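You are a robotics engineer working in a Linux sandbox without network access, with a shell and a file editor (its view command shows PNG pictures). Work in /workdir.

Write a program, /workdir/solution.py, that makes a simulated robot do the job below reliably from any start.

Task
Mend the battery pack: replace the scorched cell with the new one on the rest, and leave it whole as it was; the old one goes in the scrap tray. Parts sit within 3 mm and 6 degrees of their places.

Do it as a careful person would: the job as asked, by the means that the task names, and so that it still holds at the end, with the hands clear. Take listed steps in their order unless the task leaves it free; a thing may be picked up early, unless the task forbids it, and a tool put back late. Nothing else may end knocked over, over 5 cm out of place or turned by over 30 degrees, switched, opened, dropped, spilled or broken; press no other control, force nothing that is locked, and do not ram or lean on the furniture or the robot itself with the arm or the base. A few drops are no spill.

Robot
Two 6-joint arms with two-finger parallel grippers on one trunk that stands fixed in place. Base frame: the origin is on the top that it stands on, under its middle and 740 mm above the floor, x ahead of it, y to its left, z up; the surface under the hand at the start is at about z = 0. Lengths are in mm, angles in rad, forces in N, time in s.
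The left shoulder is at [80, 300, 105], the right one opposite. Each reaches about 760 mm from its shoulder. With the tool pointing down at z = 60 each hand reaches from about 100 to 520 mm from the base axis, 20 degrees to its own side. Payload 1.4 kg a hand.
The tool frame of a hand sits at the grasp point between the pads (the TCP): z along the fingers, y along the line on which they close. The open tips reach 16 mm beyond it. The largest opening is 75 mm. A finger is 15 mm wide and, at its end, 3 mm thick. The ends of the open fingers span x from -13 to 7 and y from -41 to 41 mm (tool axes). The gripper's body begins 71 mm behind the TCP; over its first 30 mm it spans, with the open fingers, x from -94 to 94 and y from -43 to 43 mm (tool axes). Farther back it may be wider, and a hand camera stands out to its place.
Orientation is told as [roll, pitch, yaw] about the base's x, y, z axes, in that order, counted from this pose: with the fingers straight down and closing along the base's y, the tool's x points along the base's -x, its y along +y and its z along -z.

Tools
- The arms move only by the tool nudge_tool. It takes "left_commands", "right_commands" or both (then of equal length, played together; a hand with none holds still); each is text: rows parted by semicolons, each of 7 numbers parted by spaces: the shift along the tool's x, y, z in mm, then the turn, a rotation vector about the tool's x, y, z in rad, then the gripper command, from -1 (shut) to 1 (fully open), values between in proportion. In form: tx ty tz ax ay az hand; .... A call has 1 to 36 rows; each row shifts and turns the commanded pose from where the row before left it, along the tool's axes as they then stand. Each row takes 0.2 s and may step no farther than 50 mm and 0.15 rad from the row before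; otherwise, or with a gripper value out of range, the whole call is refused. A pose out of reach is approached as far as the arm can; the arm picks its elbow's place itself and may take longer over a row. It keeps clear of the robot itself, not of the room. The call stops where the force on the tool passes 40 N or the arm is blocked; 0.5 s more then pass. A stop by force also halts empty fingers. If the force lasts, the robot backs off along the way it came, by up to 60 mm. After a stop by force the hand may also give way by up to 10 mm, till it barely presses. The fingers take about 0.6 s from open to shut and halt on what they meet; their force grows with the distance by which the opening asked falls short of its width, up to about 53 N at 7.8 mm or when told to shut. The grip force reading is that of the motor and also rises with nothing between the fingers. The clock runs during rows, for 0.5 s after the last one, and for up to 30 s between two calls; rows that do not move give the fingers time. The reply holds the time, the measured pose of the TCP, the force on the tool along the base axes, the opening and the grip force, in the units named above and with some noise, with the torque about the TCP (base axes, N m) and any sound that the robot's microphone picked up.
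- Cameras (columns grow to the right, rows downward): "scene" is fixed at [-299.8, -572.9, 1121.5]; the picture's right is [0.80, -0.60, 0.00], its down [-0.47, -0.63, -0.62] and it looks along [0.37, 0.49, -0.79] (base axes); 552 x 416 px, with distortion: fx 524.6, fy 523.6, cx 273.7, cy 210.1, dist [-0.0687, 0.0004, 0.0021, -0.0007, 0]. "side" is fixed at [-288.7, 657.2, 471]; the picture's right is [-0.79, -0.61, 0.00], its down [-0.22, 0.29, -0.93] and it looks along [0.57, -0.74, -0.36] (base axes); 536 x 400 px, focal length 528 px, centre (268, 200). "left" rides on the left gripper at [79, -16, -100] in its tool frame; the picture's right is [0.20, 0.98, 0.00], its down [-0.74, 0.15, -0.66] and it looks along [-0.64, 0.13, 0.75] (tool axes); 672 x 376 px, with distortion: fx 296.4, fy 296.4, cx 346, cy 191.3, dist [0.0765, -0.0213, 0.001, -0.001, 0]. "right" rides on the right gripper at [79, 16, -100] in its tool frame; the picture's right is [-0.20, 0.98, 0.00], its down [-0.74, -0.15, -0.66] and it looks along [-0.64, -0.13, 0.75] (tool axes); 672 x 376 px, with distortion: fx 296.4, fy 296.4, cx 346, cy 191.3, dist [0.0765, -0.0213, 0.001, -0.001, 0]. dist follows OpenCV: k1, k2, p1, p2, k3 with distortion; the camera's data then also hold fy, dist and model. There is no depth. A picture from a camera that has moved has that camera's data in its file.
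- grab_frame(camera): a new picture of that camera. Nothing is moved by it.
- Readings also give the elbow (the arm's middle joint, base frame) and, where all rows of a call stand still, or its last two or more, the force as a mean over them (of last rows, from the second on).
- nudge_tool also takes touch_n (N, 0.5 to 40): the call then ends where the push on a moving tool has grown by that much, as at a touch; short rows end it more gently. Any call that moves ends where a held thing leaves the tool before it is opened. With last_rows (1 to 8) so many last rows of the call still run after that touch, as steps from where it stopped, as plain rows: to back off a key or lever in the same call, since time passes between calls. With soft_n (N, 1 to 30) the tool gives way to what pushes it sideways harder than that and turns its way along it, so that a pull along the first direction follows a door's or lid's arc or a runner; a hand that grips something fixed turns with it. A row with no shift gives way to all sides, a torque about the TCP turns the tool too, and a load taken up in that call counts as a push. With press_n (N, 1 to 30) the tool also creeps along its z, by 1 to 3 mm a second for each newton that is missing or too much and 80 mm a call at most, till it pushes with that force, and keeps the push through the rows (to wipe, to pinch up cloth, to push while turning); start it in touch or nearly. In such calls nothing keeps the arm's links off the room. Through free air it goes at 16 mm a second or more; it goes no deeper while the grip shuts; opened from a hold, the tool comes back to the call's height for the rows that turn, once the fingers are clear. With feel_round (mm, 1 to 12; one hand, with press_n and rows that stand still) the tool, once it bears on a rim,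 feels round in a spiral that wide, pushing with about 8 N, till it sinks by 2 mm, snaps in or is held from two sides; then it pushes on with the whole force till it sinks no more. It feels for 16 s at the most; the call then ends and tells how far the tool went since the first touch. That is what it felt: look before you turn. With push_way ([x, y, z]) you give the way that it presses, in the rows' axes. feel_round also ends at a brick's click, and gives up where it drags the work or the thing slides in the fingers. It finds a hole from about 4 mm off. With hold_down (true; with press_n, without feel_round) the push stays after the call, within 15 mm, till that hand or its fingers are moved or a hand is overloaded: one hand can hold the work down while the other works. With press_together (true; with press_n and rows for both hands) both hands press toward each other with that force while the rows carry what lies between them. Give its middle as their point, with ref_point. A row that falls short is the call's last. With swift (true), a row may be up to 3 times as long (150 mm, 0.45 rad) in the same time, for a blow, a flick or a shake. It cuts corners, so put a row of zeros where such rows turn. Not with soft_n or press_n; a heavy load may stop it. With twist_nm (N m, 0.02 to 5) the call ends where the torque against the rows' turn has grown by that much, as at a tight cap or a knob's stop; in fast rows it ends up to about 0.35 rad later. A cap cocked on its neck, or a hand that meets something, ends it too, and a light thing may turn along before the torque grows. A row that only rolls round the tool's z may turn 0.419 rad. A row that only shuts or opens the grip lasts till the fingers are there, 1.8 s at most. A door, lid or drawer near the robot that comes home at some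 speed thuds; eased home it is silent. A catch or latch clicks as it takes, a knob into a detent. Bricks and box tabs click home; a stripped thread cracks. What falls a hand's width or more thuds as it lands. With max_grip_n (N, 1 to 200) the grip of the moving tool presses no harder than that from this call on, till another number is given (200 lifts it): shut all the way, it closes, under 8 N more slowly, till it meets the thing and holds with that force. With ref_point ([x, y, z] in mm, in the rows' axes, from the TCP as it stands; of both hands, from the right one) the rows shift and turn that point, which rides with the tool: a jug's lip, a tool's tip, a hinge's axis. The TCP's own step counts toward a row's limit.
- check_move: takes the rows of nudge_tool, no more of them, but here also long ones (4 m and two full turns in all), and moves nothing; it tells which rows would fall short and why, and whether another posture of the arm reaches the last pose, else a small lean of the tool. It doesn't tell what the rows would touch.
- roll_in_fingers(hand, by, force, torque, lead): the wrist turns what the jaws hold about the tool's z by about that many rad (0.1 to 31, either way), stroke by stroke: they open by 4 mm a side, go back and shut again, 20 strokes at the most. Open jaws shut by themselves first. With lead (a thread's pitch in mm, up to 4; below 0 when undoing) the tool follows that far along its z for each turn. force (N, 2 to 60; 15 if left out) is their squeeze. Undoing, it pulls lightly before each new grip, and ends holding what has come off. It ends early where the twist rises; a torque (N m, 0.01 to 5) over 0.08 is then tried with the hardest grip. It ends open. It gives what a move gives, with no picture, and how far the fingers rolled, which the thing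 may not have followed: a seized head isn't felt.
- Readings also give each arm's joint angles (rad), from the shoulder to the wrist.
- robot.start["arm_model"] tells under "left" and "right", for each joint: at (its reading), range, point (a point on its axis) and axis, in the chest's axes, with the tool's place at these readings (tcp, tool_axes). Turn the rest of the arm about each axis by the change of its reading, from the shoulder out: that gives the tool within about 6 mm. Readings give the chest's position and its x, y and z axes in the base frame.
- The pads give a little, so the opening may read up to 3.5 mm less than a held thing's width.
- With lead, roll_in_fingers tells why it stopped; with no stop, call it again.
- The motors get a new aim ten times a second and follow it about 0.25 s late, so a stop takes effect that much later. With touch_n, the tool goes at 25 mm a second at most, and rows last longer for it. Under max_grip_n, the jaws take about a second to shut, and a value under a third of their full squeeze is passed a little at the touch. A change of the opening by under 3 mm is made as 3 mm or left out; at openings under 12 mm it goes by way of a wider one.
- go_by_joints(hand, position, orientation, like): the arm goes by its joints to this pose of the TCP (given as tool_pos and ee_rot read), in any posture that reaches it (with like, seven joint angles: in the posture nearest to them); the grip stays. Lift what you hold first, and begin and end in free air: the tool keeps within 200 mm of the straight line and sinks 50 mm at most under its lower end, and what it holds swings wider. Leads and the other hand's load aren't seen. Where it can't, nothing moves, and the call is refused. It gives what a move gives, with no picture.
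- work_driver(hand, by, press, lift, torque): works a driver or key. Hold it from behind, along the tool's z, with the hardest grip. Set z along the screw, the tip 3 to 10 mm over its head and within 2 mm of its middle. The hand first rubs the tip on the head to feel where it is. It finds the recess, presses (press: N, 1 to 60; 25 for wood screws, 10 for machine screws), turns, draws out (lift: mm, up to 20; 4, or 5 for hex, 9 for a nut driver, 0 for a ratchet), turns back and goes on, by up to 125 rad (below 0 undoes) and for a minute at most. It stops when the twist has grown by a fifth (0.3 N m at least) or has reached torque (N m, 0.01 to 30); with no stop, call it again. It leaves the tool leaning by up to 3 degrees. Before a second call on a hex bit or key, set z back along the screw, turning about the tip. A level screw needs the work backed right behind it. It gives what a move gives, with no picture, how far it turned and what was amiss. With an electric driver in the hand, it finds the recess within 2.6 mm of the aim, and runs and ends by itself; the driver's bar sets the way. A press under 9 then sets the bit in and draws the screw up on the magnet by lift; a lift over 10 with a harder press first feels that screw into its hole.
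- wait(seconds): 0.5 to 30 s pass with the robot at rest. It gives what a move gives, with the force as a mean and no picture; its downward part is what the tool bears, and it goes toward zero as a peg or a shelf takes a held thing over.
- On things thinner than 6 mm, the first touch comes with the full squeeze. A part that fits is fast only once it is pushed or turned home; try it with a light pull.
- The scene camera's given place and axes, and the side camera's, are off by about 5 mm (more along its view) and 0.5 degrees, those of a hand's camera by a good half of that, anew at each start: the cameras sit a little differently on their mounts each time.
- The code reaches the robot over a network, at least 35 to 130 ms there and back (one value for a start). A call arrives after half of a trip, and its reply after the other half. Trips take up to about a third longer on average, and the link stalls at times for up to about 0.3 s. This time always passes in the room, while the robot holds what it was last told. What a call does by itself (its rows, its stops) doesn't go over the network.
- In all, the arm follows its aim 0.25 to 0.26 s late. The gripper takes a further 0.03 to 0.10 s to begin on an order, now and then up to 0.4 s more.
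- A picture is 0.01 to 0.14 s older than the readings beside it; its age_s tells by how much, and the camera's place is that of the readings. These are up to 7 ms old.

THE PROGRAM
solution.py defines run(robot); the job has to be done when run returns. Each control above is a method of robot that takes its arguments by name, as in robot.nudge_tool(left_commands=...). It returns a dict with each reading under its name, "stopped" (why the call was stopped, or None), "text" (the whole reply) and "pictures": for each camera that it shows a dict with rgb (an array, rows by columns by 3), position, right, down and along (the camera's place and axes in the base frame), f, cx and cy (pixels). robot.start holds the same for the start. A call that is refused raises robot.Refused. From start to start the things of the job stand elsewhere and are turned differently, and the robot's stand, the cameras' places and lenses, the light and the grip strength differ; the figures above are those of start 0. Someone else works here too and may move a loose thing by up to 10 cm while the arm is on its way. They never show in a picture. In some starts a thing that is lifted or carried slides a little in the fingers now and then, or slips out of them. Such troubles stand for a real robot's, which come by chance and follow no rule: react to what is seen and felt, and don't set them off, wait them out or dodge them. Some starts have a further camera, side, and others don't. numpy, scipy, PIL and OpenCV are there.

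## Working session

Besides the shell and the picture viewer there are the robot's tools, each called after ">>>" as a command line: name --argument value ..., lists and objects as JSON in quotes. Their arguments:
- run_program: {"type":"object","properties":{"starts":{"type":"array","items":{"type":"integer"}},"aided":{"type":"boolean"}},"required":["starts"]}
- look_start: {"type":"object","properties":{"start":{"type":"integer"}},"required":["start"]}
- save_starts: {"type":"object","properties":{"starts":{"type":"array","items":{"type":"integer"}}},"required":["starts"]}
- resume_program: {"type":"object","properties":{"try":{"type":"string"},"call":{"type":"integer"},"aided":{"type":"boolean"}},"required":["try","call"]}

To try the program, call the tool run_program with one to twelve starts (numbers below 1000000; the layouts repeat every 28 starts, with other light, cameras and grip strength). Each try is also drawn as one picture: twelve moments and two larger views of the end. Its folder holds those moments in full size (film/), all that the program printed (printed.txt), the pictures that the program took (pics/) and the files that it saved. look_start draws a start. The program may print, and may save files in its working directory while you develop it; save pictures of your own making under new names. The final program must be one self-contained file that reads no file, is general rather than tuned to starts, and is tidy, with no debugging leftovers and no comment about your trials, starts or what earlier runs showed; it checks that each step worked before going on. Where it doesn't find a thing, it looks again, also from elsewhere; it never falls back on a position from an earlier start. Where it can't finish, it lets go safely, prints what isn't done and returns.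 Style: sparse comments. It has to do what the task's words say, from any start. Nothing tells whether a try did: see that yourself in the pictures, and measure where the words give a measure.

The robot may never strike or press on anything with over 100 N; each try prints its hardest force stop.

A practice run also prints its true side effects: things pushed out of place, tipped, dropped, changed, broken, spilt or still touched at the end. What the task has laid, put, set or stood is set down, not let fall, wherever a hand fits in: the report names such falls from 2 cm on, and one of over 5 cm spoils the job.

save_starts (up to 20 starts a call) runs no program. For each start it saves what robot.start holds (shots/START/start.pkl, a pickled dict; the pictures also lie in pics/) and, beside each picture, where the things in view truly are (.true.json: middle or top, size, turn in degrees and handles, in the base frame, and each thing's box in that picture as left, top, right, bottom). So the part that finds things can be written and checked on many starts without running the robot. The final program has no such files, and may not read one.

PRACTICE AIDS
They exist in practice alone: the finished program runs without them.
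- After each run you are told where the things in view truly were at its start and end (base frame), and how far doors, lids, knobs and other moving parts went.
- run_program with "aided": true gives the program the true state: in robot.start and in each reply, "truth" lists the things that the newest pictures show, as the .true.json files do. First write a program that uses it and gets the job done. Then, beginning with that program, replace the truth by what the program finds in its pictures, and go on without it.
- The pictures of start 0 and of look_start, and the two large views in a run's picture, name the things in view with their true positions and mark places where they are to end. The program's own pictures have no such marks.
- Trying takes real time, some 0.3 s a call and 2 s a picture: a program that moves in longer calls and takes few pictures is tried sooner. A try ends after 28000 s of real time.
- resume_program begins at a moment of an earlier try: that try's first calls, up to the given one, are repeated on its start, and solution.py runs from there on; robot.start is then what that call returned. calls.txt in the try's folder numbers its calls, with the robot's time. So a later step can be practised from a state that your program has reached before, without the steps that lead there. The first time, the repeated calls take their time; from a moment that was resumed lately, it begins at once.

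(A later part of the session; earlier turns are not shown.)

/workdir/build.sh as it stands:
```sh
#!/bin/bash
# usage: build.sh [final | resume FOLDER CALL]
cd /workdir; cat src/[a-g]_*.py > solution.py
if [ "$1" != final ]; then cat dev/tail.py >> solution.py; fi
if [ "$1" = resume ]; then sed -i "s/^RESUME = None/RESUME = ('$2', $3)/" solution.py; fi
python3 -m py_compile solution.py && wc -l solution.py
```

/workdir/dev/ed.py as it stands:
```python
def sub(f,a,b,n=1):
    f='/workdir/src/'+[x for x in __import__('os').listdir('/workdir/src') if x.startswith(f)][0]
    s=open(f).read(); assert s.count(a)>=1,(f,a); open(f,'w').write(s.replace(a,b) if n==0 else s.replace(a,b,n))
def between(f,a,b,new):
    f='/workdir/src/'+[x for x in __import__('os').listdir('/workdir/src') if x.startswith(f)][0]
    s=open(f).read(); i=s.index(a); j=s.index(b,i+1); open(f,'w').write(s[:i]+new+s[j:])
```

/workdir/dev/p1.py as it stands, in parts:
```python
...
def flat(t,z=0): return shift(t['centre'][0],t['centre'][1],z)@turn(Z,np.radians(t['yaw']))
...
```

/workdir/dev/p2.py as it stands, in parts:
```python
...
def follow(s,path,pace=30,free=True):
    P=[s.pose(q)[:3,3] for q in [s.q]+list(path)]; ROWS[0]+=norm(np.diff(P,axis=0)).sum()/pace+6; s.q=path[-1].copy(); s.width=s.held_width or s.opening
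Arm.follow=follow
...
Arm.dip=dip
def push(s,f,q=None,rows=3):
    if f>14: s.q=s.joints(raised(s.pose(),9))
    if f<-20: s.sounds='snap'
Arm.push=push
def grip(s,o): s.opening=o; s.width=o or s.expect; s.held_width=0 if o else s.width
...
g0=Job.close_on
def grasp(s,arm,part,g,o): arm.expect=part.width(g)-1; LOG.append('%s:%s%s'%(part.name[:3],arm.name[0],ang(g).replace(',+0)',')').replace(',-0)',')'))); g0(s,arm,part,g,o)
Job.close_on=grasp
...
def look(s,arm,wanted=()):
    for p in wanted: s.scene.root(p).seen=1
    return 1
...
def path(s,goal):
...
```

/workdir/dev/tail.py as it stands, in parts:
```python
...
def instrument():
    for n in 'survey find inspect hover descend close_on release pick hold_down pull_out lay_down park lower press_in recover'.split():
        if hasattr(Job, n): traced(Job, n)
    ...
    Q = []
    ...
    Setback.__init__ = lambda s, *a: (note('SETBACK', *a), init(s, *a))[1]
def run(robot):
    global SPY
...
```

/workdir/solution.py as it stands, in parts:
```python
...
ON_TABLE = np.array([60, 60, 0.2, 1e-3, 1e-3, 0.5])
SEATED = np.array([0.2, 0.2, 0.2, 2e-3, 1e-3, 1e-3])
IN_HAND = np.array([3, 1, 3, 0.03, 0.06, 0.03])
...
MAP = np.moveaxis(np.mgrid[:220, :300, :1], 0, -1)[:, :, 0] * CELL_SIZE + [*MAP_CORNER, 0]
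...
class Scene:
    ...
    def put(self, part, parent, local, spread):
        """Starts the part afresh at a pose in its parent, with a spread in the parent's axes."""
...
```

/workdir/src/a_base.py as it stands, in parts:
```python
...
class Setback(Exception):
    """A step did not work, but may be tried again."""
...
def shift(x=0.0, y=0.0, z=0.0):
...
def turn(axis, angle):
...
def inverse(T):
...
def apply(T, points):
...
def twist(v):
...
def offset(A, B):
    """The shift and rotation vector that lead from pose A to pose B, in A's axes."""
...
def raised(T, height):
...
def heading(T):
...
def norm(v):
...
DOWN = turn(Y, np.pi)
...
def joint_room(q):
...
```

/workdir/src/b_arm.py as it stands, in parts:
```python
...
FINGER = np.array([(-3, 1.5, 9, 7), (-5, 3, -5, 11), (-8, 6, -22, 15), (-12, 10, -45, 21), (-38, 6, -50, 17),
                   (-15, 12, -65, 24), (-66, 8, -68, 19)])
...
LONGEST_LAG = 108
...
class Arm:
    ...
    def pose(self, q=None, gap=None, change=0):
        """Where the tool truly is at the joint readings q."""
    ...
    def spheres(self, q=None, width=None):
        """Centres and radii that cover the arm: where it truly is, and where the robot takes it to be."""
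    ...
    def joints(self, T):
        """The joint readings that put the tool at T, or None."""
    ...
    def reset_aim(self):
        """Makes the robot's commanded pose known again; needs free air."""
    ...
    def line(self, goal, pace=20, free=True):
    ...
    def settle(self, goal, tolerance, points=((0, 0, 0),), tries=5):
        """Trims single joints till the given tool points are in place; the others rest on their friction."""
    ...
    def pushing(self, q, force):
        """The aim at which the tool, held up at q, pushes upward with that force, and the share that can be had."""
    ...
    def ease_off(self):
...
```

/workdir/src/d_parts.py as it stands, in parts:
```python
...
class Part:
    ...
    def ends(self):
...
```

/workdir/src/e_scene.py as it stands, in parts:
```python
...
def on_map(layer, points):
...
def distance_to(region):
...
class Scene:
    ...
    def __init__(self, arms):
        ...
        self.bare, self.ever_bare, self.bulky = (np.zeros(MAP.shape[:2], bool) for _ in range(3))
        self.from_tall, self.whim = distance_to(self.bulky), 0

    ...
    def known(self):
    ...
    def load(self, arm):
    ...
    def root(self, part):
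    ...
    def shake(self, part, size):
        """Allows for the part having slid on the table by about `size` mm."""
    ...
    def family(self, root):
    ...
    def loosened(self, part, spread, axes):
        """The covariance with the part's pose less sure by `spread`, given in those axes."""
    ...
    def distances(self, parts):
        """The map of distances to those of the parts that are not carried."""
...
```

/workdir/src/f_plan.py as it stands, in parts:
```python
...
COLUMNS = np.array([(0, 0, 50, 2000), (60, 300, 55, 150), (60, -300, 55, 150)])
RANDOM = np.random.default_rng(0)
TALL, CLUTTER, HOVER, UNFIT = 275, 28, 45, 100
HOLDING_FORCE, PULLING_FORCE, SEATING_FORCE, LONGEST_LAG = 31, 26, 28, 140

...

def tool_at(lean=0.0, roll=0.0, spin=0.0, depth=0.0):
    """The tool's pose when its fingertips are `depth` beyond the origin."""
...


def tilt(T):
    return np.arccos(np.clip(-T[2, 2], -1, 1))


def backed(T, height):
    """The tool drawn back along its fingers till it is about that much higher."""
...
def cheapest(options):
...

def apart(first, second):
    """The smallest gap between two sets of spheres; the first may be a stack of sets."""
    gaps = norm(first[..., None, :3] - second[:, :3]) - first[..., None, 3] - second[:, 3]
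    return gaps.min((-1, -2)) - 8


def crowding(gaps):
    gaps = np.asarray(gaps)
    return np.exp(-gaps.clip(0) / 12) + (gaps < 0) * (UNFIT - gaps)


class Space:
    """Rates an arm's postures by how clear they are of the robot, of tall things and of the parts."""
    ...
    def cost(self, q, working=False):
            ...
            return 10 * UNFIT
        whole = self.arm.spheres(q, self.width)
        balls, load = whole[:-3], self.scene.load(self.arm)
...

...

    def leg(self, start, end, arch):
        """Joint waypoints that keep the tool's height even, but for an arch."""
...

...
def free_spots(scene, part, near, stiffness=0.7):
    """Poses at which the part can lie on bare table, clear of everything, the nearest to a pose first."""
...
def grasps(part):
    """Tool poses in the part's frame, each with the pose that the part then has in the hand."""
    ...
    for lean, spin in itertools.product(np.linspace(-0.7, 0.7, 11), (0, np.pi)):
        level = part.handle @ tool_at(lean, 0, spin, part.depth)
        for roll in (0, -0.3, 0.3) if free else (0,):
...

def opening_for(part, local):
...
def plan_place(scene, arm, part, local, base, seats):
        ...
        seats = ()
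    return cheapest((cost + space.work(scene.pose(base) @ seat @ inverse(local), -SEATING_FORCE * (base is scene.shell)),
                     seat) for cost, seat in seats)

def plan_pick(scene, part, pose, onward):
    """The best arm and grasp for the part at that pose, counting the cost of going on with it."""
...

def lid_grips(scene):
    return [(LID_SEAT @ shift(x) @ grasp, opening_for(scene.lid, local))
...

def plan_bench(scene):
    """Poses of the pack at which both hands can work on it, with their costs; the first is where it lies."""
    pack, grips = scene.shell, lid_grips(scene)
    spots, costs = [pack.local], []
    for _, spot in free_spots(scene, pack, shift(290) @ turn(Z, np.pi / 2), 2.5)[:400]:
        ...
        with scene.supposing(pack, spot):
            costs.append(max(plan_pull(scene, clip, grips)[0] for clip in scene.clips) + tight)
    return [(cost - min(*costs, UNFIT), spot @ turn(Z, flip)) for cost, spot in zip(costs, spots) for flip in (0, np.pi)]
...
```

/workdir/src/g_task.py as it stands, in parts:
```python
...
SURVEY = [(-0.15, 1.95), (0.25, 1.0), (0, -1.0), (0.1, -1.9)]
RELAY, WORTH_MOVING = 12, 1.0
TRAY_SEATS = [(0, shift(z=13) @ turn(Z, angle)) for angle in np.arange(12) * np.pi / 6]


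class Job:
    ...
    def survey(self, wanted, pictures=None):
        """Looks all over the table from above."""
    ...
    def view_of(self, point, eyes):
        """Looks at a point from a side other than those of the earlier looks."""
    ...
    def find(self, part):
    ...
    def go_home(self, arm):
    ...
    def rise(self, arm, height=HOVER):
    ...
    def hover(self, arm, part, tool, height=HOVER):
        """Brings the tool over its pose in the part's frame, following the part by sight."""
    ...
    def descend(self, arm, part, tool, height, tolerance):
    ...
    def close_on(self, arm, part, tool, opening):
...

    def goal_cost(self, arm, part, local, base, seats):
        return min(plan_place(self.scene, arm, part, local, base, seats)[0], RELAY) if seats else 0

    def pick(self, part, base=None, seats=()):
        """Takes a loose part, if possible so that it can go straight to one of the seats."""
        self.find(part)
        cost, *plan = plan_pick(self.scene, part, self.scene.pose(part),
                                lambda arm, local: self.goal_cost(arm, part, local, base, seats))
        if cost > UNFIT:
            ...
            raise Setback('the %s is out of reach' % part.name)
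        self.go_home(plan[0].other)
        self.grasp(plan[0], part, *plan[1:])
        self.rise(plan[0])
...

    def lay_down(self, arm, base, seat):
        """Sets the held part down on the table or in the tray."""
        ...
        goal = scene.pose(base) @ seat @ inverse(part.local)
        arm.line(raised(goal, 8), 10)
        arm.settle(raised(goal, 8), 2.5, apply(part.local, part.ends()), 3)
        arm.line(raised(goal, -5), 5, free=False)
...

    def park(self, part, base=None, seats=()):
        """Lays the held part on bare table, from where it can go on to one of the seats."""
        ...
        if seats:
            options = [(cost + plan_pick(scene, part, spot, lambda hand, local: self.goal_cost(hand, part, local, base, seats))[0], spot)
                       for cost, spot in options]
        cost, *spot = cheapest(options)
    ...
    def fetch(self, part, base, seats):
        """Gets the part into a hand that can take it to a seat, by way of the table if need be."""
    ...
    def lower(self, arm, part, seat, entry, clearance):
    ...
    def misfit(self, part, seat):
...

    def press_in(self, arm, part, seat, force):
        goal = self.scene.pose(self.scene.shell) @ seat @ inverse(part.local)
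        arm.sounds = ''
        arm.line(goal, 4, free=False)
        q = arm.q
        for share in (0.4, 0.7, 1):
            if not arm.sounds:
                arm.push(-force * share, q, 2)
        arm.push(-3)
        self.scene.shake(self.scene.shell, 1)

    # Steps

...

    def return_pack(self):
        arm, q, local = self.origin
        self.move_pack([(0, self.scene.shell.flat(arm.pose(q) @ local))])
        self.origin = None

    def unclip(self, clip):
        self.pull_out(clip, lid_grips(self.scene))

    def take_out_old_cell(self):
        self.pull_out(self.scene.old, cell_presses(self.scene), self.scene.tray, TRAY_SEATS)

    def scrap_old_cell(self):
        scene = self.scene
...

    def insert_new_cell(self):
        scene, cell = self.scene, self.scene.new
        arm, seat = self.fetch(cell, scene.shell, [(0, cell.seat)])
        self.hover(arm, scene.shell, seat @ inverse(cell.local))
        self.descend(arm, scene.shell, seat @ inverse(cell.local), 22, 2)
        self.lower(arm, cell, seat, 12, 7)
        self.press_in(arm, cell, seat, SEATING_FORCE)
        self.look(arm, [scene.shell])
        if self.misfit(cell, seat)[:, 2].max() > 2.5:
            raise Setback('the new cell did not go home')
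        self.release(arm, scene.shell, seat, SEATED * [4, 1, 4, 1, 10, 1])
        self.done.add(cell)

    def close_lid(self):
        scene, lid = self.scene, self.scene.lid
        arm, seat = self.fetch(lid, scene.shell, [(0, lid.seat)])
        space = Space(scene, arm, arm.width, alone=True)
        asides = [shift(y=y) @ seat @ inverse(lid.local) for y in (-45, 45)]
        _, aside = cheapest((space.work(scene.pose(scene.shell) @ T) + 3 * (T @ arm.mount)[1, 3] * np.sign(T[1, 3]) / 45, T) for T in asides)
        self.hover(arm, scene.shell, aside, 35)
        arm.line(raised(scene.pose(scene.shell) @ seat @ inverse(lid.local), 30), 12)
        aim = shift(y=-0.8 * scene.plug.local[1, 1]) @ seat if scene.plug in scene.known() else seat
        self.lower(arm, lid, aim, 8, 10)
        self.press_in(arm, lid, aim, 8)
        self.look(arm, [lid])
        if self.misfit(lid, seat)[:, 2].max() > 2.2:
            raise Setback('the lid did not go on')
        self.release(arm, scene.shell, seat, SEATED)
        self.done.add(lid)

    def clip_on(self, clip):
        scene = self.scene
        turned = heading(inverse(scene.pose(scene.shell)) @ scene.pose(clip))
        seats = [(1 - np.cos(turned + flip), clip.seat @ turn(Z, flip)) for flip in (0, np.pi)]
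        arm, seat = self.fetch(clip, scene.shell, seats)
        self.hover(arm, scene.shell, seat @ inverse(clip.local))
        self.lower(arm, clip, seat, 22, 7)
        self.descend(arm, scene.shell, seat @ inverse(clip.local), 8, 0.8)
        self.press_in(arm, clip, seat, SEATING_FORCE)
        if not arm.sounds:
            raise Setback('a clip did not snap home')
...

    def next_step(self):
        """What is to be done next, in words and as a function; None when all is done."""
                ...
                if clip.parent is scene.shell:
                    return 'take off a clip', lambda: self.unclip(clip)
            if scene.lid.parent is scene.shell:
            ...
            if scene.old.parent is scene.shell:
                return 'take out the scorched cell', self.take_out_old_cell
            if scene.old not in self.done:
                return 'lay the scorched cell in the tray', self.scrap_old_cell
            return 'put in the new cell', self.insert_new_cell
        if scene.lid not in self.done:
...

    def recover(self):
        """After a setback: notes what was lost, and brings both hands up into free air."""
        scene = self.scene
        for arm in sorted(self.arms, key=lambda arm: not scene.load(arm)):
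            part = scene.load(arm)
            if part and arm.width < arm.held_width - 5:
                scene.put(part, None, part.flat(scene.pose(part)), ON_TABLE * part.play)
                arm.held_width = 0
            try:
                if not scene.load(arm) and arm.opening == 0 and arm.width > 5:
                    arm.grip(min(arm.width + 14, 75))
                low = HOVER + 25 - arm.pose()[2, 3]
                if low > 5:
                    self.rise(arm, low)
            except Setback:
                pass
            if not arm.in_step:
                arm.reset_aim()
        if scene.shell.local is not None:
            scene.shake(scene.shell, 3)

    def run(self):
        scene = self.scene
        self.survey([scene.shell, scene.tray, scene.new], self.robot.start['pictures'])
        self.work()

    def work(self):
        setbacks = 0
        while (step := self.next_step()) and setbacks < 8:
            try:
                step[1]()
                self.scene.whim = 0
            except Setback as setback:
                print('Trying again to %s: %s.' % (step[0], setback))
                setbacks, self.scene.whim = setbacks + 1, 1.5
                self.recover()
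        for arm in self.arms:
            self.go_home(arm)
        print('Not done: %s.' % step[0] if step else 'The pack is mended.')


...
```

```bash
cd /workdir && python3 - <<'E'
exec(open('/workdir/dev/ed.py').read())
sub('f',"HOLDING_FORCE, PULLING_FORCE, SEATING_FORCE, LONGEST_LAG = 31, 26, 28, 140","FIRM, HOLDING, HARDEST = 27, 32, 35")
between('f','def tool_at(','def tilt(','''def tool_at(lean=0.0, spin=0.0, depth=0.0):
    """The tool's pose when its fingertips reach about `depth` below the origin."""
    return shift(z=5 * abs(np.sin(lean))) @ turn(Y, lean) @ turn(Z, spin) @ DOWN @ shift(2, 0, depth - 16)


''')
between('f','def apart(','def crowding(','''def apart(first, second):
    """The smallest gap between two arms' spheres; the first may be a stack of postures."""
    gaps = norm(first[..., None, :3] - second[:, None, :, :3]) - first[..., None, 3] - second[:, None, :, 3]
    return gaps.min((-1, -2, -3)) - 5


def from_columns(spheres):
    beside = norm(spheres[..., None, :2] - COLUMNS[:, :2]) - COLUMNS[:, 2]
    return (np.maximum(beside, spheres[..., 2:3] - COLUMNS[:, 3]) - spheres[..., 3:]).min()


''')
between('f',"        whole = self.arm.spheres(q, self.width)","    def leg(",'''        whole, load = self.arm.spheres(q, self.width), self.scene.load(self.arm)
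        if load and not working:
            points = apply(self.arm.pose(q) @ load.local, np.vstack([solid.points[::5] for solid in load.solids]))
            whole = np.hstack([whole[:, :-3], [np.c_[points, 0 * points[:, 0]]] * 2, whole[:, -3:]])
        centres, heights, radii = whole[0, :-3, :3], whole[0, :-3, 2], whole[0, :-3, 3]
        local = centres @ self.frames[:, :3, :3].transpose(0, 2, 1) + self.frames[:, None, :3, 3]
        to_parts = norm((abs(local) - self.halves).clip(0)) - radii
        to_floor = heights - radii - (0 if working else CLUTTER)
        if working:
            to_parts[self.touched, :len(FINGER) * 2] += 30
            to_floor[[0, 1, len(FINGER), len(FINGER) + 1]] += 30
        # Tall things mostly slope away, so coming over their foot is only discouraged.
        level = on_map(self.scene.from_tall, centres)
        above = np.minimum(heights - TALL, level + 200)
        upright, sloped = (np.maximum(gap, above) - radii for gap in (level, 0.94 * level + 0.3 * heights))
        gaps = [to_parts.min(initial=UNFIT), to_floor.min(), from_columns(whole[:, :-3]), sloped.min(),
                150 * joint_room(q)]
        if self.other is not None:
            gaps.append(apart(whole, self.other))
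        return crowding(gaps).sum() + np.logaddexp(0, -upright.min() / 15)

    def work(self, T, force=0, exits=(backed, raised)):
        """The cost of reaching T, pushing upward there with that force, and leaving by the exits."""
        q = self.arm.joints(T)
        cost = self.cost(q, True) + 2 * tilt(T) ** 2 + min(self.scene.misses, 2) * RANDOM.random()
        if force and cost < UNFIT:
            aim, share = self.arm.pushing(q, force)
            gap = from_columns(self.arm.spheres(aim, self.width)[1, :-3])
            cost += (force - share * force) ** 2 / 14 + np.logaddexp(0, -gap / 4)
        for leave in exits:
            if cost < UNFIT / 2:
                cost += 0.5 * self.cost(self.arm.joints(leave(T, HOVER)))
        return cost if cost < UNFIT / 2 else np.inf

    def swept(self, T, recoil=0):
        """The room that the arm takes at T, on its way there, and when a pull of that force comes free."""
        postures = [self.arm.joints(pose) for pose in (T, backed(T, HOVER))]
        if recoil:
            postures += [self.arm.pushing(postures[0], recoil)[0], self.arm.joints(raised(T, HOVER))]
        return np.hstack([self.arm.spheres(q, self.width) for q in postures])

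''')
sub('f',"tool_at(lean, 0, spin, part.depth)","tool_at(lean, spin, part.depth)")
between('f',"    return cheapest((cost + space.work(scene.pose(base) @ seat","def plan_pick(",'''    force = -FIRM if base is scene.shell and part is not scene.lid else 0
    return cheapest((cost + space.work(scene.pose(base) @ seat @ inverse(local), force), seat) for cost, seat in seats)


''')
between('f',"def lid_grips(","def plan_bench(",'''def grips_along(part, places):
    """Holds on a seated part, each as the part, the tool's pose in its frame and the opening on the way."""
    return [(part, shift(x) @ grasp, opening_for(part, local)) for x in places for grasp, local in grasps(part)]


def presses_on(cell):
    """Holds with the shut fingertips level across the top of a cell."""
    return [(cell, shift(x, 0, 9) @ turn(Z, spin) @ turn(X, roll) @ tool_at(), 0) for x in range(-20, 21, 10)
            for roll in np.linspace(-0.5, 0.5, 7) for spin in (-1.9, -1.57, -1.2, 1.2, 1.57, 1.9)]


def holds_on(scene):
    if scene.lid.parent is scene.shell:
        return grips_along(scene.lid, range(-48, 49, 12))
    return [hold for cell in scene.cells for hold in grips_along(cell, (-13, 0, 13)) + presses_on(cell)]


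def plan_pull(scene, part, onward=lambda arm, local: 0):
    """The arm and grasp that pull a part out of the pack, and how the other hand holds the pack down."""
    options, seat, force = [], part.local[0, 3], HARDEST if scene.tight else FIRM
    for puller in scene.arms:
        space, pulls, swept = Space(scene, puller, 0, scene.shell, alone=True), [], []
        for grasp, local in grasps(part):
            space.width = opening_for(part, local)
            cost = space.work(scene.pose(part) @ grasp, force)
            if cost < UNFIT:
                pulls.append((cost + onward(puller, local), puller, grasp, local))
                swept.append(space.swept(scene.pose(part) @ grasp, 0.85 * force))
        space, swept = Space(scene, puller.other, 0, scene.shell, alone=True), np.array(swept)
        for held, hold, space.width in holds_on(scene) if pulls else ():
            place, T = apply(held.local @ hold, [0, 0, 12])[0], scene.pose(held) @ hold
            leverage = (148 + np.sign(seat - place) * seat) / (148 + np.sign(seat - place) * place)
            cost = space.work(T, -HOLDING, [backed]) if leverage < 2.2 else np.inf
            if cost < UNFIT:
                cost += (10 if scene.tight else 4) * (leverage - 1) + 2 * (space.width == 0)
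                near = crowding(apart(swept, space.swept(T)))
                options += [(cost + pull[0] + 2 * n, *pull[1:], (held, hold, space.width))
                            for pull, n in zip(pulls, near)]
    return cheapest(options)


''')
sub('f',"    pack, grips = scene.shell, lid_grips(scene)\n    spots, costs = [pack.local], []","    pack = scene.shell\n    spots, costs = [pack.local], []")
sub('f',"plan_pull(scene, clip, grips)","plan_pull(scene, clip)")
sub('e',"self.from_tall, self.whim = distance_to(self.bulky), 0","self.from_tall, self.misses, self.tight = distance_to(self.bulky), 0, False")

# the job
between('g',"    def grasp(","    def goal_cost(",'''    def held_as(self, arm, part, grasp, local):
        """Where the part lies in the fingers that have just shut on it."""
        error = offset(arm.pose() @ inverse(grasp), self.scene.pose(part))
        return local @ twist(error * [1, 0, 1, 0, 1, 0])

    def take(self, arm, part, local):
        self.scene.bare |= self.scene.distances(self.scene.family(part)) < 15
        self.scene.put(part, arm, local, IN_HAND)
        arm.weight = part.weight

    def release(self, arm, parent, local, spread):
        arm.ease_off()
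        self.scene.put(self.scene.load(arm), parent, local, spread)
        arm.grip(min(arm.width + 14, 75))
        self.rise(arm)

    def came_free(self, arm):
        with contextlib.suppress(Setback):
            low = HOVER + 25 - arm.pose()[2, 3]
            if arm.force or low > 15:
                arm.ease_off()
            if not self.scene.load(arm) and arm.opening == 0 and arm.width > 5:
                arm.grip(min(arm.width + 14, 75))
            if low > 15:
                self.rise(arm, low)
            return True

    def withdraw(self):
        """Brings both hands up into free air, a pulling one first."""
        stuck = [arm for arm in sorted(self.arms, key=lambda arm: -arm.force) if not self.came_free(arm)]
        for arm in stuck:
            with contextlib.suppress(Setback):
                if arm.other not in stuck:
                    self.go_home(arm.other)
            self.came_free(arm)
        for arm in self.arms:
            if not arm.in_step:
                arm.reset_aim()

''')
between('g',"        self.go_home(plan[0].other)\n","    def lay_down(",'''        arm, grasp, local = plan
        self.go_home(arm.other)
        self.close_on(arm, part, grasp, opening_for(part, local))
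        self.take(arm, part, self.held_as(arm, part, grasp, local))
        if part is self.scene.shell:
            self.origin = self.origin or (arm, arm.q, part.local)
        self.rise(arm)

    def hold_down(self, arm, part, hold, opening):
        arm.opening = opening
        if opening:
            self.close_on(arm, part, hold, opening)
        else:
            self.hover(arm, part, hold)
            self.descend(arm, part, hold, 12, 1.0)
            arm.line(raised(self.scene.pose(part) @ hold, -2), 6, free=False)
        arm.push(-HOLDING, rows=5)

    def pull_out(self, part, base=None, seats=()):
        """One hand holds the pack down while the other pulls the part out of its seat."""
        scene = self.scene
        self.find(scene.shell)
        cost, *plan = plan_pull(scene, part, lambda arm, local: self.goal_cost(arm, part, local, base, seats) / 6)
        if cost > UNFIT:
            raise Setback('both hands do not fit in at the %s' % part.name)
        puller, grasp, local, (held, hold, opening) = plan
        holder = puller.other
        self.go_home(puller)
        self.hold_down(holder, held, hold, opening)
        self.close_on(puller, part, grasp, opening_for(part, local))
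        gap = (holder.pose() - scene.pose(held) @ hold)[:3, 3]
        if norm(gap[:2]) > 13 or gap[2] < -18:
            raise Setback('the holding fingers slid off')
        local, q, start = self.held_as(puller, part, grasp, local), puller.q, puller.pose()
        pressed = holder.pose()[2, 3]
        for force in np.linspace(0, HARDEST, 10)[2:]:
            puller.push(force, q, 2)
            lift, yielded = puller.pose()[2, 3] - start[2, 3], holder.pose()[2, 3] - pressed
            if lift > 22 or yielded > 4:
                break
        if lift < 22 + 2.2 * max(yielded, 0):
            scene.tight = True
            raise Setback('the %s sits too tight' % part.name)
        self.take(puller, part, local)
        with contextlib.suppress(Shortfall):
            puller.line(raised(start, HOVER), 15, free=False)
        self.withdraw()
        scene.shake(scene.shell, 3)
        self.look(holder, [scene.shell])

''')
between('g',"        arm.line(raised(goal, 8), 10)\n","    def park(",'''        arm.line(raised(goal, 10), 10)
        arm.settle(raised(goal, 10), 2.5, apply(part.local, part.ends()), 3)
        arm.line(raised(goal, -6), 5, free=False)
        error = offset(scene.pose(base) @ seat, scene.pose(part))
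        if error[2] > 13:
            scene.bare &= norm(MAP - goal[:3, 3] * [1, 1, 0]) > 30
            raise Setback('something lies under the %s' % part.name)
        self.release(arm, None, scene.pose(base) @ seat @ twist(error * [1, 1, 0, 0, 0, 1]),
                     ON_TABLE * part.play * [0.05, 0.05, 1, 1, 1, 0.1])
        self.look(arm, [part])

''')
sub('g','''            options = [(cost + plan_pick(scene, part, spot, lambda hand, local: self.goal_cost(hand, part, local, base, seats))[0], spot)
                       for cost, spot in options]''','''            options = [(cost + self.best_grasp(part, spot, base, seats)[0], spot) for cost, spot in options]''')
sub('g','''        cost, *plan = plan_pick(self.scene, part, self.scene.pose(part),
                                lambda arm, local: self.goal_cost(arm, part, local, base, seats))''','''        cost, *plan = self.best_grasp(part, self.scene.pose(part), base, seats)''')
sub('g',"    def pick(self",'''    def best_grasp(self, part, pose, base, seats):
        return plan_pick(self.scene, part, pose, lambda arm, local: self.goal_cost(arm, part, local, base, seats))

    def pick(self''')
between('g',"    def press_in(","    # Steps",'''    def press_in(self, arm, part, seat, force):
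        scene, arm.sounds = self.scene, ''
        arm.line(scene.pose(scene.shell) @ seat @ inverse(part.local), 4, free=False)
        q = arm.q
        for share in (0.35, 0.6, 0.8, 1) if force > 10 else (1,):
            if not arm.sounds:
                arm.push(-force * share, q, 2)
        arm.push(-3)
        scene.shake(scene.shell, 1)
        scene.P = scene.loosened(part, SLID / 5, arm.pose())

''')
between('g',"    def return_pack(","    def scrap_old_cell(",'''    def return_pack(self):
        scene, (arm, q, local) = self.scene, self.origin
        spots = [(0, scene.shell.flat(arm.pose(q) @ local))]
        if on_map(scene.distances([scene.tray]), apply(spots[0][1], np.linspace(*scene.shell.ends()))).min() < 20:
            spots = free_spots(scene, scene.shell, spots[0][1], 3)[:20]
        self.move_pack(spots)
        self.origin = None

''')
between('g',"    def insert_new_cell(","    def next_step(",'''    def insert_new_cell(self):
        scene, cell = self.scene, self.scene.new
        arm, seat = self.fetch(cell, scene.shell, [(0, cell.seat)])
        self.hover(arm, scene.shell, seat @ inverse(cell.local))
        self.descend(arm, scene.shell, seat @ inverse(cell.local), 22, 2)
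        self.lower(arm, cell, seat, 12, 7)
        self.press_in(arm, cell, seat, 30)
        self.release(arm, scene.shell, seat, SEATED)
        self.check_new_cell(arm)

    def check_new_cell(self, arm):
        scene, cell = self.scene, self.scene.new
        scene.put(cell, scene.shell, cell.seat, SEATED * [5, 2, 20, 1, 100, 10])
        if self.look(arm, [cell]) is not cell.seen or self.misfit(cell, cell.seat)[:, 2].max() > 3:
            raise Setback('the new cell is not home')
        scene.put(cell, scene.shell, cell.seat, SEATED * [4, 1, 2, 1, 10, 1])
        self.done.add(cell)

    def press_new_cell(self):
        """Presses on the higher end of a cell that has not gone home."""
        scene, cell = self.scene, self.scene.new
        place = np.clip(300 * cell.local[2, 0], -15, 15)
        scene.put(cell, scene.shell, cell.seat, SEATED)
        spaces = [Space(scene, arm, 0, scene.shell, alone=True) for arm in self.arms]
        cost, arm, hold = cheapest((space.work(scene.pose(cell) @ hold, -FIRM, [backed]) + abs(hold[0, 3] - place) / 8,
                                    space.arm, hold) for space in spaces for _, hold, _ in presses_on(cell))
        if cost > UNFIT:
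            raise Setback('the new cell is out of reach')
        self.go_home(arm.other)
        self.hold_down(arm, cell, raised(hold, 4), 0)
        self.withdraw()
        self.check_new_cell(self.view_of(scene.pose(cell)[:3, 3], []))

    def close_lid(self):
        scene, lid = self.scene, self.scene.lid
        arm, seat = self.fetch(lid, scene.shell, [(0, lid.seat)])
        space = Space(scene, arm, arm.width, alone=True)
        asides = [shift(y=y) @ seat @ inverse(lid.local) for y in (-45, 45)]
        _, aside = cheapest((space.work(scene.pose(scene.shell) @ T) + (T @ arm.mount)[1, 3] * np.sign(T[1, 3]) / 15, T)
                            for T in asides)
        self.hover(arm, scene.shell, aside, 35)
        arm.line(raised(scene.pose(scene.shell) @ seat @ inverse(lid.local), 30), 12)
        x, y = LID_TRIES[scene.misses % len(LID_TRIES)]
        aim = shift(x, y * (scene.plug.local[1, 1] if scene.plug in scene.known() else 1)) @ seat
        self.lower(arm, lid, aim, 8, 10)
        self.press_in(arm, lid, aim, 8)
        self.look(arm, [lid])
        if self.misfit(lid, seat)[:, 2].max() > 2.2:
            raise Setback('the lid did not go on')
        self.release(arm, scene.shell, seat, SEATED)
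        self.done.add(lid)

    def clip_on(self, clip):
        scene, pack = self.scene, self.scene.shell
        turned = heading(inverse(scene.pose(pack)) @ scene.pose(clip))
        seats = [(1 - np.cos(turned + flip), clip.seat @ turn(Z, flip)) for flip in (0, np.pi)]
        arm, seat = self.fetch(clip, pack, seats)
        self.hover(arm, pack, seat @ inverse(clip.local))
        for y in 0, 0, 1, -1:
            self.descend(arm, pack, seat @ inverse(clip.local), 30, 3)
            self.lower(arm, clip, shift(y=y) @ seat, 22, 7)
            arm.line(raised(scene.pose(pack) @ seat @ inverse(clip.local), 8), 6, free=False)
            if self.misfit(clip, seat)[:, 2].mean() < 16:
                break
            scene.P = scene.loosened(clip, SLID / 5, arm.pose())
        else:
            raise Setback('a clip did not go over the lid')
        for x in 0, 2, -2:
            self.descend(arm, pack, shift(x) @ seat @ inverse(clip.local), 8, 0.8)
            self.press_in(arm, clip, shift(x) @ seat, HARDEST)
            if arm.sounds:
                self.done.add(clip)
                return self.release(arm, pack, seat, SEATED * 3)
        raise Setback('a clip did not snap home')

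''')
sub('g',"lambda: self.unclip(clip)","lambda: self.pull_out(clip)")
sub('g',"self.take_out_old_cell","lambda: self.pull_out(scene.old, scene.tray, TRAY_SEATS)")
sub('g',"            return 'put in the new cell', self.insert_new_cell","            if scene.new.parent is scene.shell:\n                return 'press the new cell home', self.press_new_cell\n            return 'put in the new cell', self.insert_new_cell")
sub('g',"RELAY, WORTH_MOVING = 12, 1.0\n","RELAY, WORTH_MOVING = 12, 1.0\nLID_TRIES = [(0, -0.7), (0, -0.7), (0, 0.4), (0, -1.7), (1.2, -0.5), (-1.2, -0.5)]\n")
between('g',"    def recover(","def run(robot)",'''    def recover(self):
        scene = self.scene
        for arm in self.arms:
            part = scene.load(arm)
            if part and arm.width < arm.held_width - 5:
                scene.put(part, None, part.flat(scene.pose(part)), ON_TABLE * part.play)
            if arm.width < arm.held_width - 5:
                arm.held_width = arm.weight = 0
        self.withdraw()
        if scene.shell.local is not None:
            scene.shake(scene.shell, 3)

    def attempt(self, task, action):
        try:
            action()
            return True
        except Setback as setback:
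            print('Could not %s this time: %s.' % (task, setback))
            self.recover()

    def finish(self):
        """Sets down whatever is still held, and takes both hands away."""
        for arm in self.arms:
            part = self.scene.load(arm)
            for _ in range(3):
                if part and part.parent is arm:
                    self.attempt('set the %s down' % part.name, lambda: self.park(part))
        for arm in self.arms * 2:
            if not self.scene.load(arm):
                self.attempt('take the %s hand away' % arm.name, lambda: self.go_home(arm))

    def run(self):
        scene = self.scene
        self.attempt('look around', lambda: self.survey([scene.shell, scene.tray, scene.new], self.robot.start['pictures']))
        self.work()

    def work(self):
        scene, setbacks = self.scene, 0
        while (step := self.next_step()) and scene.misses < 7 and setbacks < 25:
            scene.misses = 0 if self.attempt(*step) else scene.misses + 1
            setbacks += scene.misses > 0
        self.finish()
        print('Not done: %s, and all that follows.' % step[0] if step else 'The pack is mended.')


''')
s=open('dev/p2.py').read()
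s=s.replace("if f>14: s.q=s.joints(raised(s.pose(),9))","if f>14: s.q=s.joints(raised(s.pose(),25))").replace("def push(s,f,q=None,rows=3):\n","def push(s,f,q=None,rows=3):\n    s.force=f\n    if abs(f)>31 or f>15: LOG.append('%.0fN'%(np.sign(f)*35*s.pushing(s.q,np.sign(f)*35)[1]))\n")
s=s.replace("s.scene.root(p).seen=1","s.scene.root(p).seen=p.seen=1").replace("s.q=path[-1].copy();","s.q=path[-1].copy(); s.force=0;")
open('dev/p2.py','w').write(s)
E
grep -n "def ang" -A3 dev/p1.py; (timeout 560 python3 dev/p2.py "range(0,14)" > /tmp/o1 2>&1 & timeout 560 python3 dev/p2.py "range(14,28)" > /tmp/o2 2>&1; wait); cat /tmp/o1 /tmp/o2 | grep -v "^The pack is" | cut -c1-330
```

```text
16:def ang(T): 
17-    z=T[:3,2]; return '(%+.0f,%+.0f)'%(np.degrees(np.arctan2(-z[0],-z[2])),np.degrees(np.arcsin(z[1])))
18-if __name__=='__main__':
19-  for s in eval(sys.argv[1]):
0 43s cpu, 265s moving pac:l(+8) >190,10|-113 lid:r(+16) -35N cli:l(-40) 28N >370,310|-90 lid:l(-32) -30N cli:r(+16) 35N >250,-330|-113 lid:r(+0) >450,-350|-158 [path 0.9s 1.3] -31N sco:r(+16) 35N >300,-164|156 new:l(+8) lid:r(+8) [path 0.8s 0.5] cli:l(-16) cli:r(+0) pac:l(+8) >128,0|-81
1 42s cpu, 253s moving pac:r(-0) >270,10|90 lid:l(+24) -30N cli:r(-32) 25N >170,-90|90 lid:r(-16) -35N cli:l(+40) 25N >370,250|90 lid:l(+0) >390,350|157 cel:l(+24) -30N sco:r(-32) 27N >286,-288|55 new:l(+16) lid:l(+0) [path 0.6s 1.1] cli:r(-0) cli:l(+16) pac:r(-0) >217,-20|-35
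2 32s cpu, 235s moving pac:r(+0) >230,-90|-90 lid:r(+32) -31N cli:l(-24) 27N >210,150|-90 lid:l(-16) -31N cli:r(+40) 29N >250,-330|-90 lid:r(+0) >370,-110|-113 cel:l(-16) -31N sco:r(+40) 35N >391,-379|177 new:r(-8,+17) lid:r(+8) cli:l(-0) cli:r(+0) pac:r(+0) >362,-137|-58
3 41s cpu, 289s moving pac:r(-8) >270,-110|90 lid:l(+16) -29N cli:r(-40) 30N >270,-350|90 lid:r(-32) -32N cli:l(+16) 32N >250,290|90 lid:r(-8) >350,-170|90 -35N sco:l(+8) 35N >170,-70|90 sco:r(-8) >494,-271|-35 new:l(-0) >150,-30|-46 new:r(-8,-17) lid:r(-8) cli:r(-0) cli:l(+8) pac:r(-8) >250,-128|-3
4 33s cpu, 239s moving pac:r(+0) >290,-50|-90 lid:r(+24) -35N cli:l(-24) 28N >290,190|-90 lid:l(-16) -32N cli:r(+40) 26N >190,-150|-90 lid:r(+0) >390,-130|-90 -30N sco:r(-32) 29N >333,-389|62 new:l(+16) lid:r(+0) cli:l(-0) cli:r(+0) pac:r(+0) >298,-147|-73
5 16s cpu, 229s moving pac:l(+8) >330,190|90 lid:l(+40) -35N cli:r(-8) 29N >170,-110|90 lid:r(-24) -21N cli:l(+24) 35N >410,390|112 lid:l(+8) >230,290|67 cel:r(+24) -21N sco:l(-24) 35N >218,37|-68 new:l(-0,+17) lid:l(+8) cli:l(+24) cli:l(-0) pac:l(+8) >377,233|-178
6 36s cpu, 242s moving pac:r(+0) >190,-30|-68 lid:r(+32) -33N cli:l(-24) 28N >250,330|-68 lid:l(-16) -35N cli:r(+40) 29N >290,-250|-68 lid:l(-0) >450,350|-22 -34N sco:l(-16) 35N >369,-66|-26 new:l(-0) lid:l(-8) cli:l(-0) cli:r(+0) pac:r(+0) >243,-195|-87
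7 24s cpu, 234s moving pac:l(+8) >290,130|90 lid:l(+32) -35N cli:r(-16) 30N >230,-170|90 lid:r(-8) -31N cli:l(+40) 30N >290,370|112 lid:l(+8) >390,250|90 -35N sco:r(+16) 30N >152,39|-43 new:l(-25,+16) lid:l(+8) cli:r(-16) cli:l(+0) pac:l(+8) >374,204|-173
8 31s cpu, 243s moving pac:l(-16) >270,70|-90 lid:r(+16) -31N cli:l(-40) 28N >270,310|-90 lid:l(-32) -29N cli:r(+24) 28N >210,-170|-90 lid:l(-0) >470,90|-113 -31N sco:r(-16) 34N >357,-220|3 new:l(+0) lid:l(-8) cli:l(-0) cli:r(+0) pac:l(-16) >460,37|-89
9 45s cpu, 258s moving pac:l(-8) >210,110|-113 lid:r(+16) -31N cli:l(-40) 30N >310,330|-90 lid:l(-32) -34N cli:r(+16) 33N >250,-70|-113 lid:l(+8) >350,410|0 [path 2.4s 2.1] cel:l(-32) -34N sco:r(+16) 33N >278,-229|-113 new:r(+8) lid:l(-0) [path 2.8s 2.1] cli:l(-8) [path 0.9s 1.5] cli:r(+8) pac:l(-8) >353,-54|-47
10 36s cpu, 243s moving pac:r(+0) >210,-70|-68 lid:r(+40) -34N cli:l(-16) 35N >270,270|-68 lid:l(-16) -33N cli:r(+40) 31N >370,-170|-90 lid:r(+0) >170,-170|-68 -31N sco:r(+32) 32N >325,-386|90 new:l(-8) lid:r(+0) cli:l(-0) cli:r(+8) pac:r(+0) >302,-134|-119
11 27s cpu, 240s moving pac:l(-8) >290,70|-90 lid:r(+16) -30N cli:l(-40) 28N >290,310|-90 lid:l(-32) -29N cli:r(+24) 27N >290,-170|-90 lid:l(-0) >190,-30|-90 -31N sco:r(+16) 34N >454,-89|-133 new:l(-0) lid:l(-0) cli:l(-0) cli:r(+0) pac:l(-8) >409,172|-66
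12 33s cpu, 257s moving pac:r(+8) >290,30|-90 lid:r(+16) -34N cli:l(-40) 26N >270,270|-90 lid:l(-24) -32N cli:r(+24) 28N >230,-210|-90 lid:l(-0) >190,30|-90 -33N sco:l(+24) 29N >390,-10|90 sco:r(-8) >388,-283|-95 new:l(+8) lid:l(-0) cli:l(-0) cli:r(+0) pac:r(+8) >411,-14|-119
13 31s cpu, 270s moving pac:l(-8) >270,10|-113 lid:r(+16) -35N cli:l(-40) 26N >370,230|-90 lid:l(-32) -31N cli:r(+24) 28N >250,-230|-113 lid:r(+0) >350,-410|-180 [path 1.6s 1.5] cel:l(+32) -31N sco:r(-24) 28N >152,71|123 new:l(+0) [path 0.5s 0.9] lid:r(+0) [path 2.1s 1.5] [path 0.5s 1.3] cli:l(-8) cli:r(+24) pac:l(-8) >372,209|-
14 39s cpu, 246s moving pac:r(-8) >250,-130|90 lid:l(+16) -29N cli:r(-40) 35N >250,-370|45 lid:r(-40) -31N cli:l(+8) 35N >150,-10|90 lid:r(-8) >330,-190|90 cel:l(+16) -28N sco:r(-32) 35N >473,-271|6 new:r(+8) [path 1.4s 1.5] lid:r(-8) cli:r(-0) cli:l(+0) [path 0.6s 0.7] pac:r(-8) >278,-110|-13
15 42s cpu, 264s moving pac:r(+0) >190,-70|-68 lid:r(+40) -33N cli:l(-16) 35N >230,130|-68 lid:l(-16) -33N cli:r(+40) 30N >290,-290|-113 lid:r(+0) >350,-230|-68 -35N sco:l(+16) 35N >310,190|112 sco:r(-32) >354,-490|44 [path 1.0s 0.8] new:l(+8) lid:r(-8) cli:l(-0) cli:r(+8) pac:r(+0) >270,-229|-114
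16 35s cpu, 261s moving pac:r(+0) >190,-10|-90 lid:r(+24) -33N cli:l(-32) 26N >250,230|-90 lid:l(-24) -30N cli:r(+32) 25N >290,-190|-90 lid:r(+0) >410,-90|-90 -35N sco:l(-16) 35N >290,70|-90 sco:r(+8) >211,-339|111 new:l(-8) lid:r(+8) cli:l(-0) cli:r(+0) pac:r(+0) >424,-178|-113
17 38s cpu, 249s moving pac:r(+0) >230,-90|-90 lid:r(+32) -31N cli:l(-24) 27N >190,150|-90 lid:l(-16) -31N cli:r(+40) 29N >330,-210|-90 lid:r(+0) >450,-70|-90 -31N sco:l(-16) 34N >330,-70|-90 sco:r(+8) >286,-439|65 new:r(+16) lid:r(+8) cli:l(-0) cli:r(+0) pac:r(+0) >276,-155|-94
18 35s cpu, 258s moving pac:r(+8) >270,70|-90 lid:r(+16) -33N cli:l(-40) 30N >270,310|-90 lid:l(-32) -30N cli:r(+16) 32N >270,-170|-90 lid:l(-0) >170,10|-90 cel:r(+16) -32N sco:l(-32) 31N >370,-70|-113 sco:r(+8) >353,-374|-149 new:l(-8) lid:l(-0) cli:l(-0) cli:r(+0) pac:r(+8) >328,-127|-143
19 26s cpu, 242s moving pac:l(-8) >310,130|-90 lid:r(+8) -30N cli:l(-40) 30N >250,370|-90 lid:l(-32) -32N cli:r(+16) 29N >230,-170|-90 lid:l(-8) >390,190|-90 -35N sco:r(+16) 29N >172,12|-95 new:l(-24) lid:l(-8) cli:l(+0) cli:r(+16) pac:l(-8) >300,162|-79
20 25s cpu, 242s moving pac:l(-16) >390,-10|-90 lid:r(+24) -28N cli:l(-16) 30N >390,230|-90 lid:l(-16) -30N cli:r(+40) 25N >390,-250|-90 lid:r(+8) >490,-130|-90 -30N sco:l(+24) 28N >236,-136|73 new:l(+8) lid:r(+8) cli:l(-0) cli:r(+0) pac:l(-16) >475,85|-91
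Could not put in the new cell this time: the new cell is out of reach.
Could not put in the new cell this time: there is no place to look from.
Could not put in the new cell this time: there is no place to look from.
Could not put in the new cell this time: there is no place to look from.
Could not put in the new cell this time: there is no place to look from.
Could not put in the new cell this time: there is no place to look from.
Could not put in the new cell this time: there is no place to look from.
Not done: put in the new cell, and all that follows.
21 30s cpu, 125s moving pac:l(+8) >250,30|68 lid:l(+32) -34N cli:r(-24) 27N >230,-210|68 lid:r(-16) -34N cli:l(+40) 28N >350,250|90 lid:l(+0) >170,90|68 -34N sco:r(+16) 35N >350,-98|-175
22 35s cpu, 249s moving pac:r(+0) >290,-50|-90 lid:r(+24) -35N cli:l(-24) 28N >290,190|-90 lid:l(-16) -32N cli:r(+40) 26N >270,-290|-90 lid:r(+0) >190,-10|-90 -34N sco:l(-16) 30N >390,-10|-90 sco:r(+8) >405,-453|-178 new:r(-8) lid:r(+0) cli:l(-0) cli:r(+0) pac:r(+0) >234,-312|-111
23 36s cpu, 271s moving pac:l(-0) >250,90|-90 lid:r(+16) -30N cli:l(-40) 29N >250,330|-90 lid:l(-32) -30N cli:r(+24) 27N >350,-110|-90 lid:l(-0) >470,230|-68 -30N sco:r(+16) 29N >250,-239|151 new:l(+16) >350,10|132 new:r(+8) lid:l(-8) cli:l(-0) cli:r(+0) pac:l(-0) >298,-54|-157
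24 30s cpu, 240s moving pac:l(-8) >230,110|-90 lid:r(+16) -30N cli:l(-40) 30N >250,350|-90 lid:l(-32) -31N cli:r(+24) 26N >230,-130|-90 lid:l(-0) >410,210|-90 -33N sco:r(+16) 28N >306,-298|-115 new:r(+24) lid:l(-0) cli:l(-0) cli:r(+0) pac:r(+8) >162,-79|-80
25 36s cpu, 257s moving pac:r(+0) >270,-90|-90 lid:r(+32) -32N cli:l(-24) 26N >210,150|-90 lid:l(-16) -30N cli:r(+40) 29N >270,-330|-90 lid:r(+0) >470,-130|-68 -31N sco:l(-16) 28N >350,-90|-90 sco:r(+8) >397,-297|-110 new:l(-0,+17) lid:r(+0) cli:l(-0) cli:r(+0) pac:r(+0) >194,-80|-52
26 30s cpu, 203s moving lid:r(+32) -34N cli:l(-24) 29N >230,110|-60 lid:l(-16) -35N cli:r(+40) 35N >250,-270|-105 lid:r(+8) >350,70|-60 -31N sco:r(+32) 30N >369,-202|133 new:l(-8) lid:l(-8) cli:l(+8) cli:r(+0)
27 22s cpu, 235s moving pac:r(+16) >250,150|-90 lid:r(+16) -28N cli:l(-40) 32N >250,390|-68 lid:l(-40) -32N cli:r(+16) 28N >350,-30|-90 lid:l(-0) >470,270|-90 -35N sco:r(-16) 30N >239,-152|89 new:r(-0,+17) lid:l(-8) cli:l(-0) cli:r(+8) pac:r(+16) >419,-124|-93
```

```bash
cd /workdir && sed -i 's/press_in recover/press_in recover withdraw check_new_cell/' dev/tail.py && ./build.sh && python3 -c "import solution" && python3 -m pyflakes solution.py 2>/dev/null | head; awk 'length>120' src/*.py | cut -c1-80
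```

```text
1865 solution.py
    return [(cost - min(*costs, UNFIT), spot @ turn(Z, flip)) for cost, spot in 
        self.attempt('look around', lambda: self.survey([scene.shell, scene.tray
```

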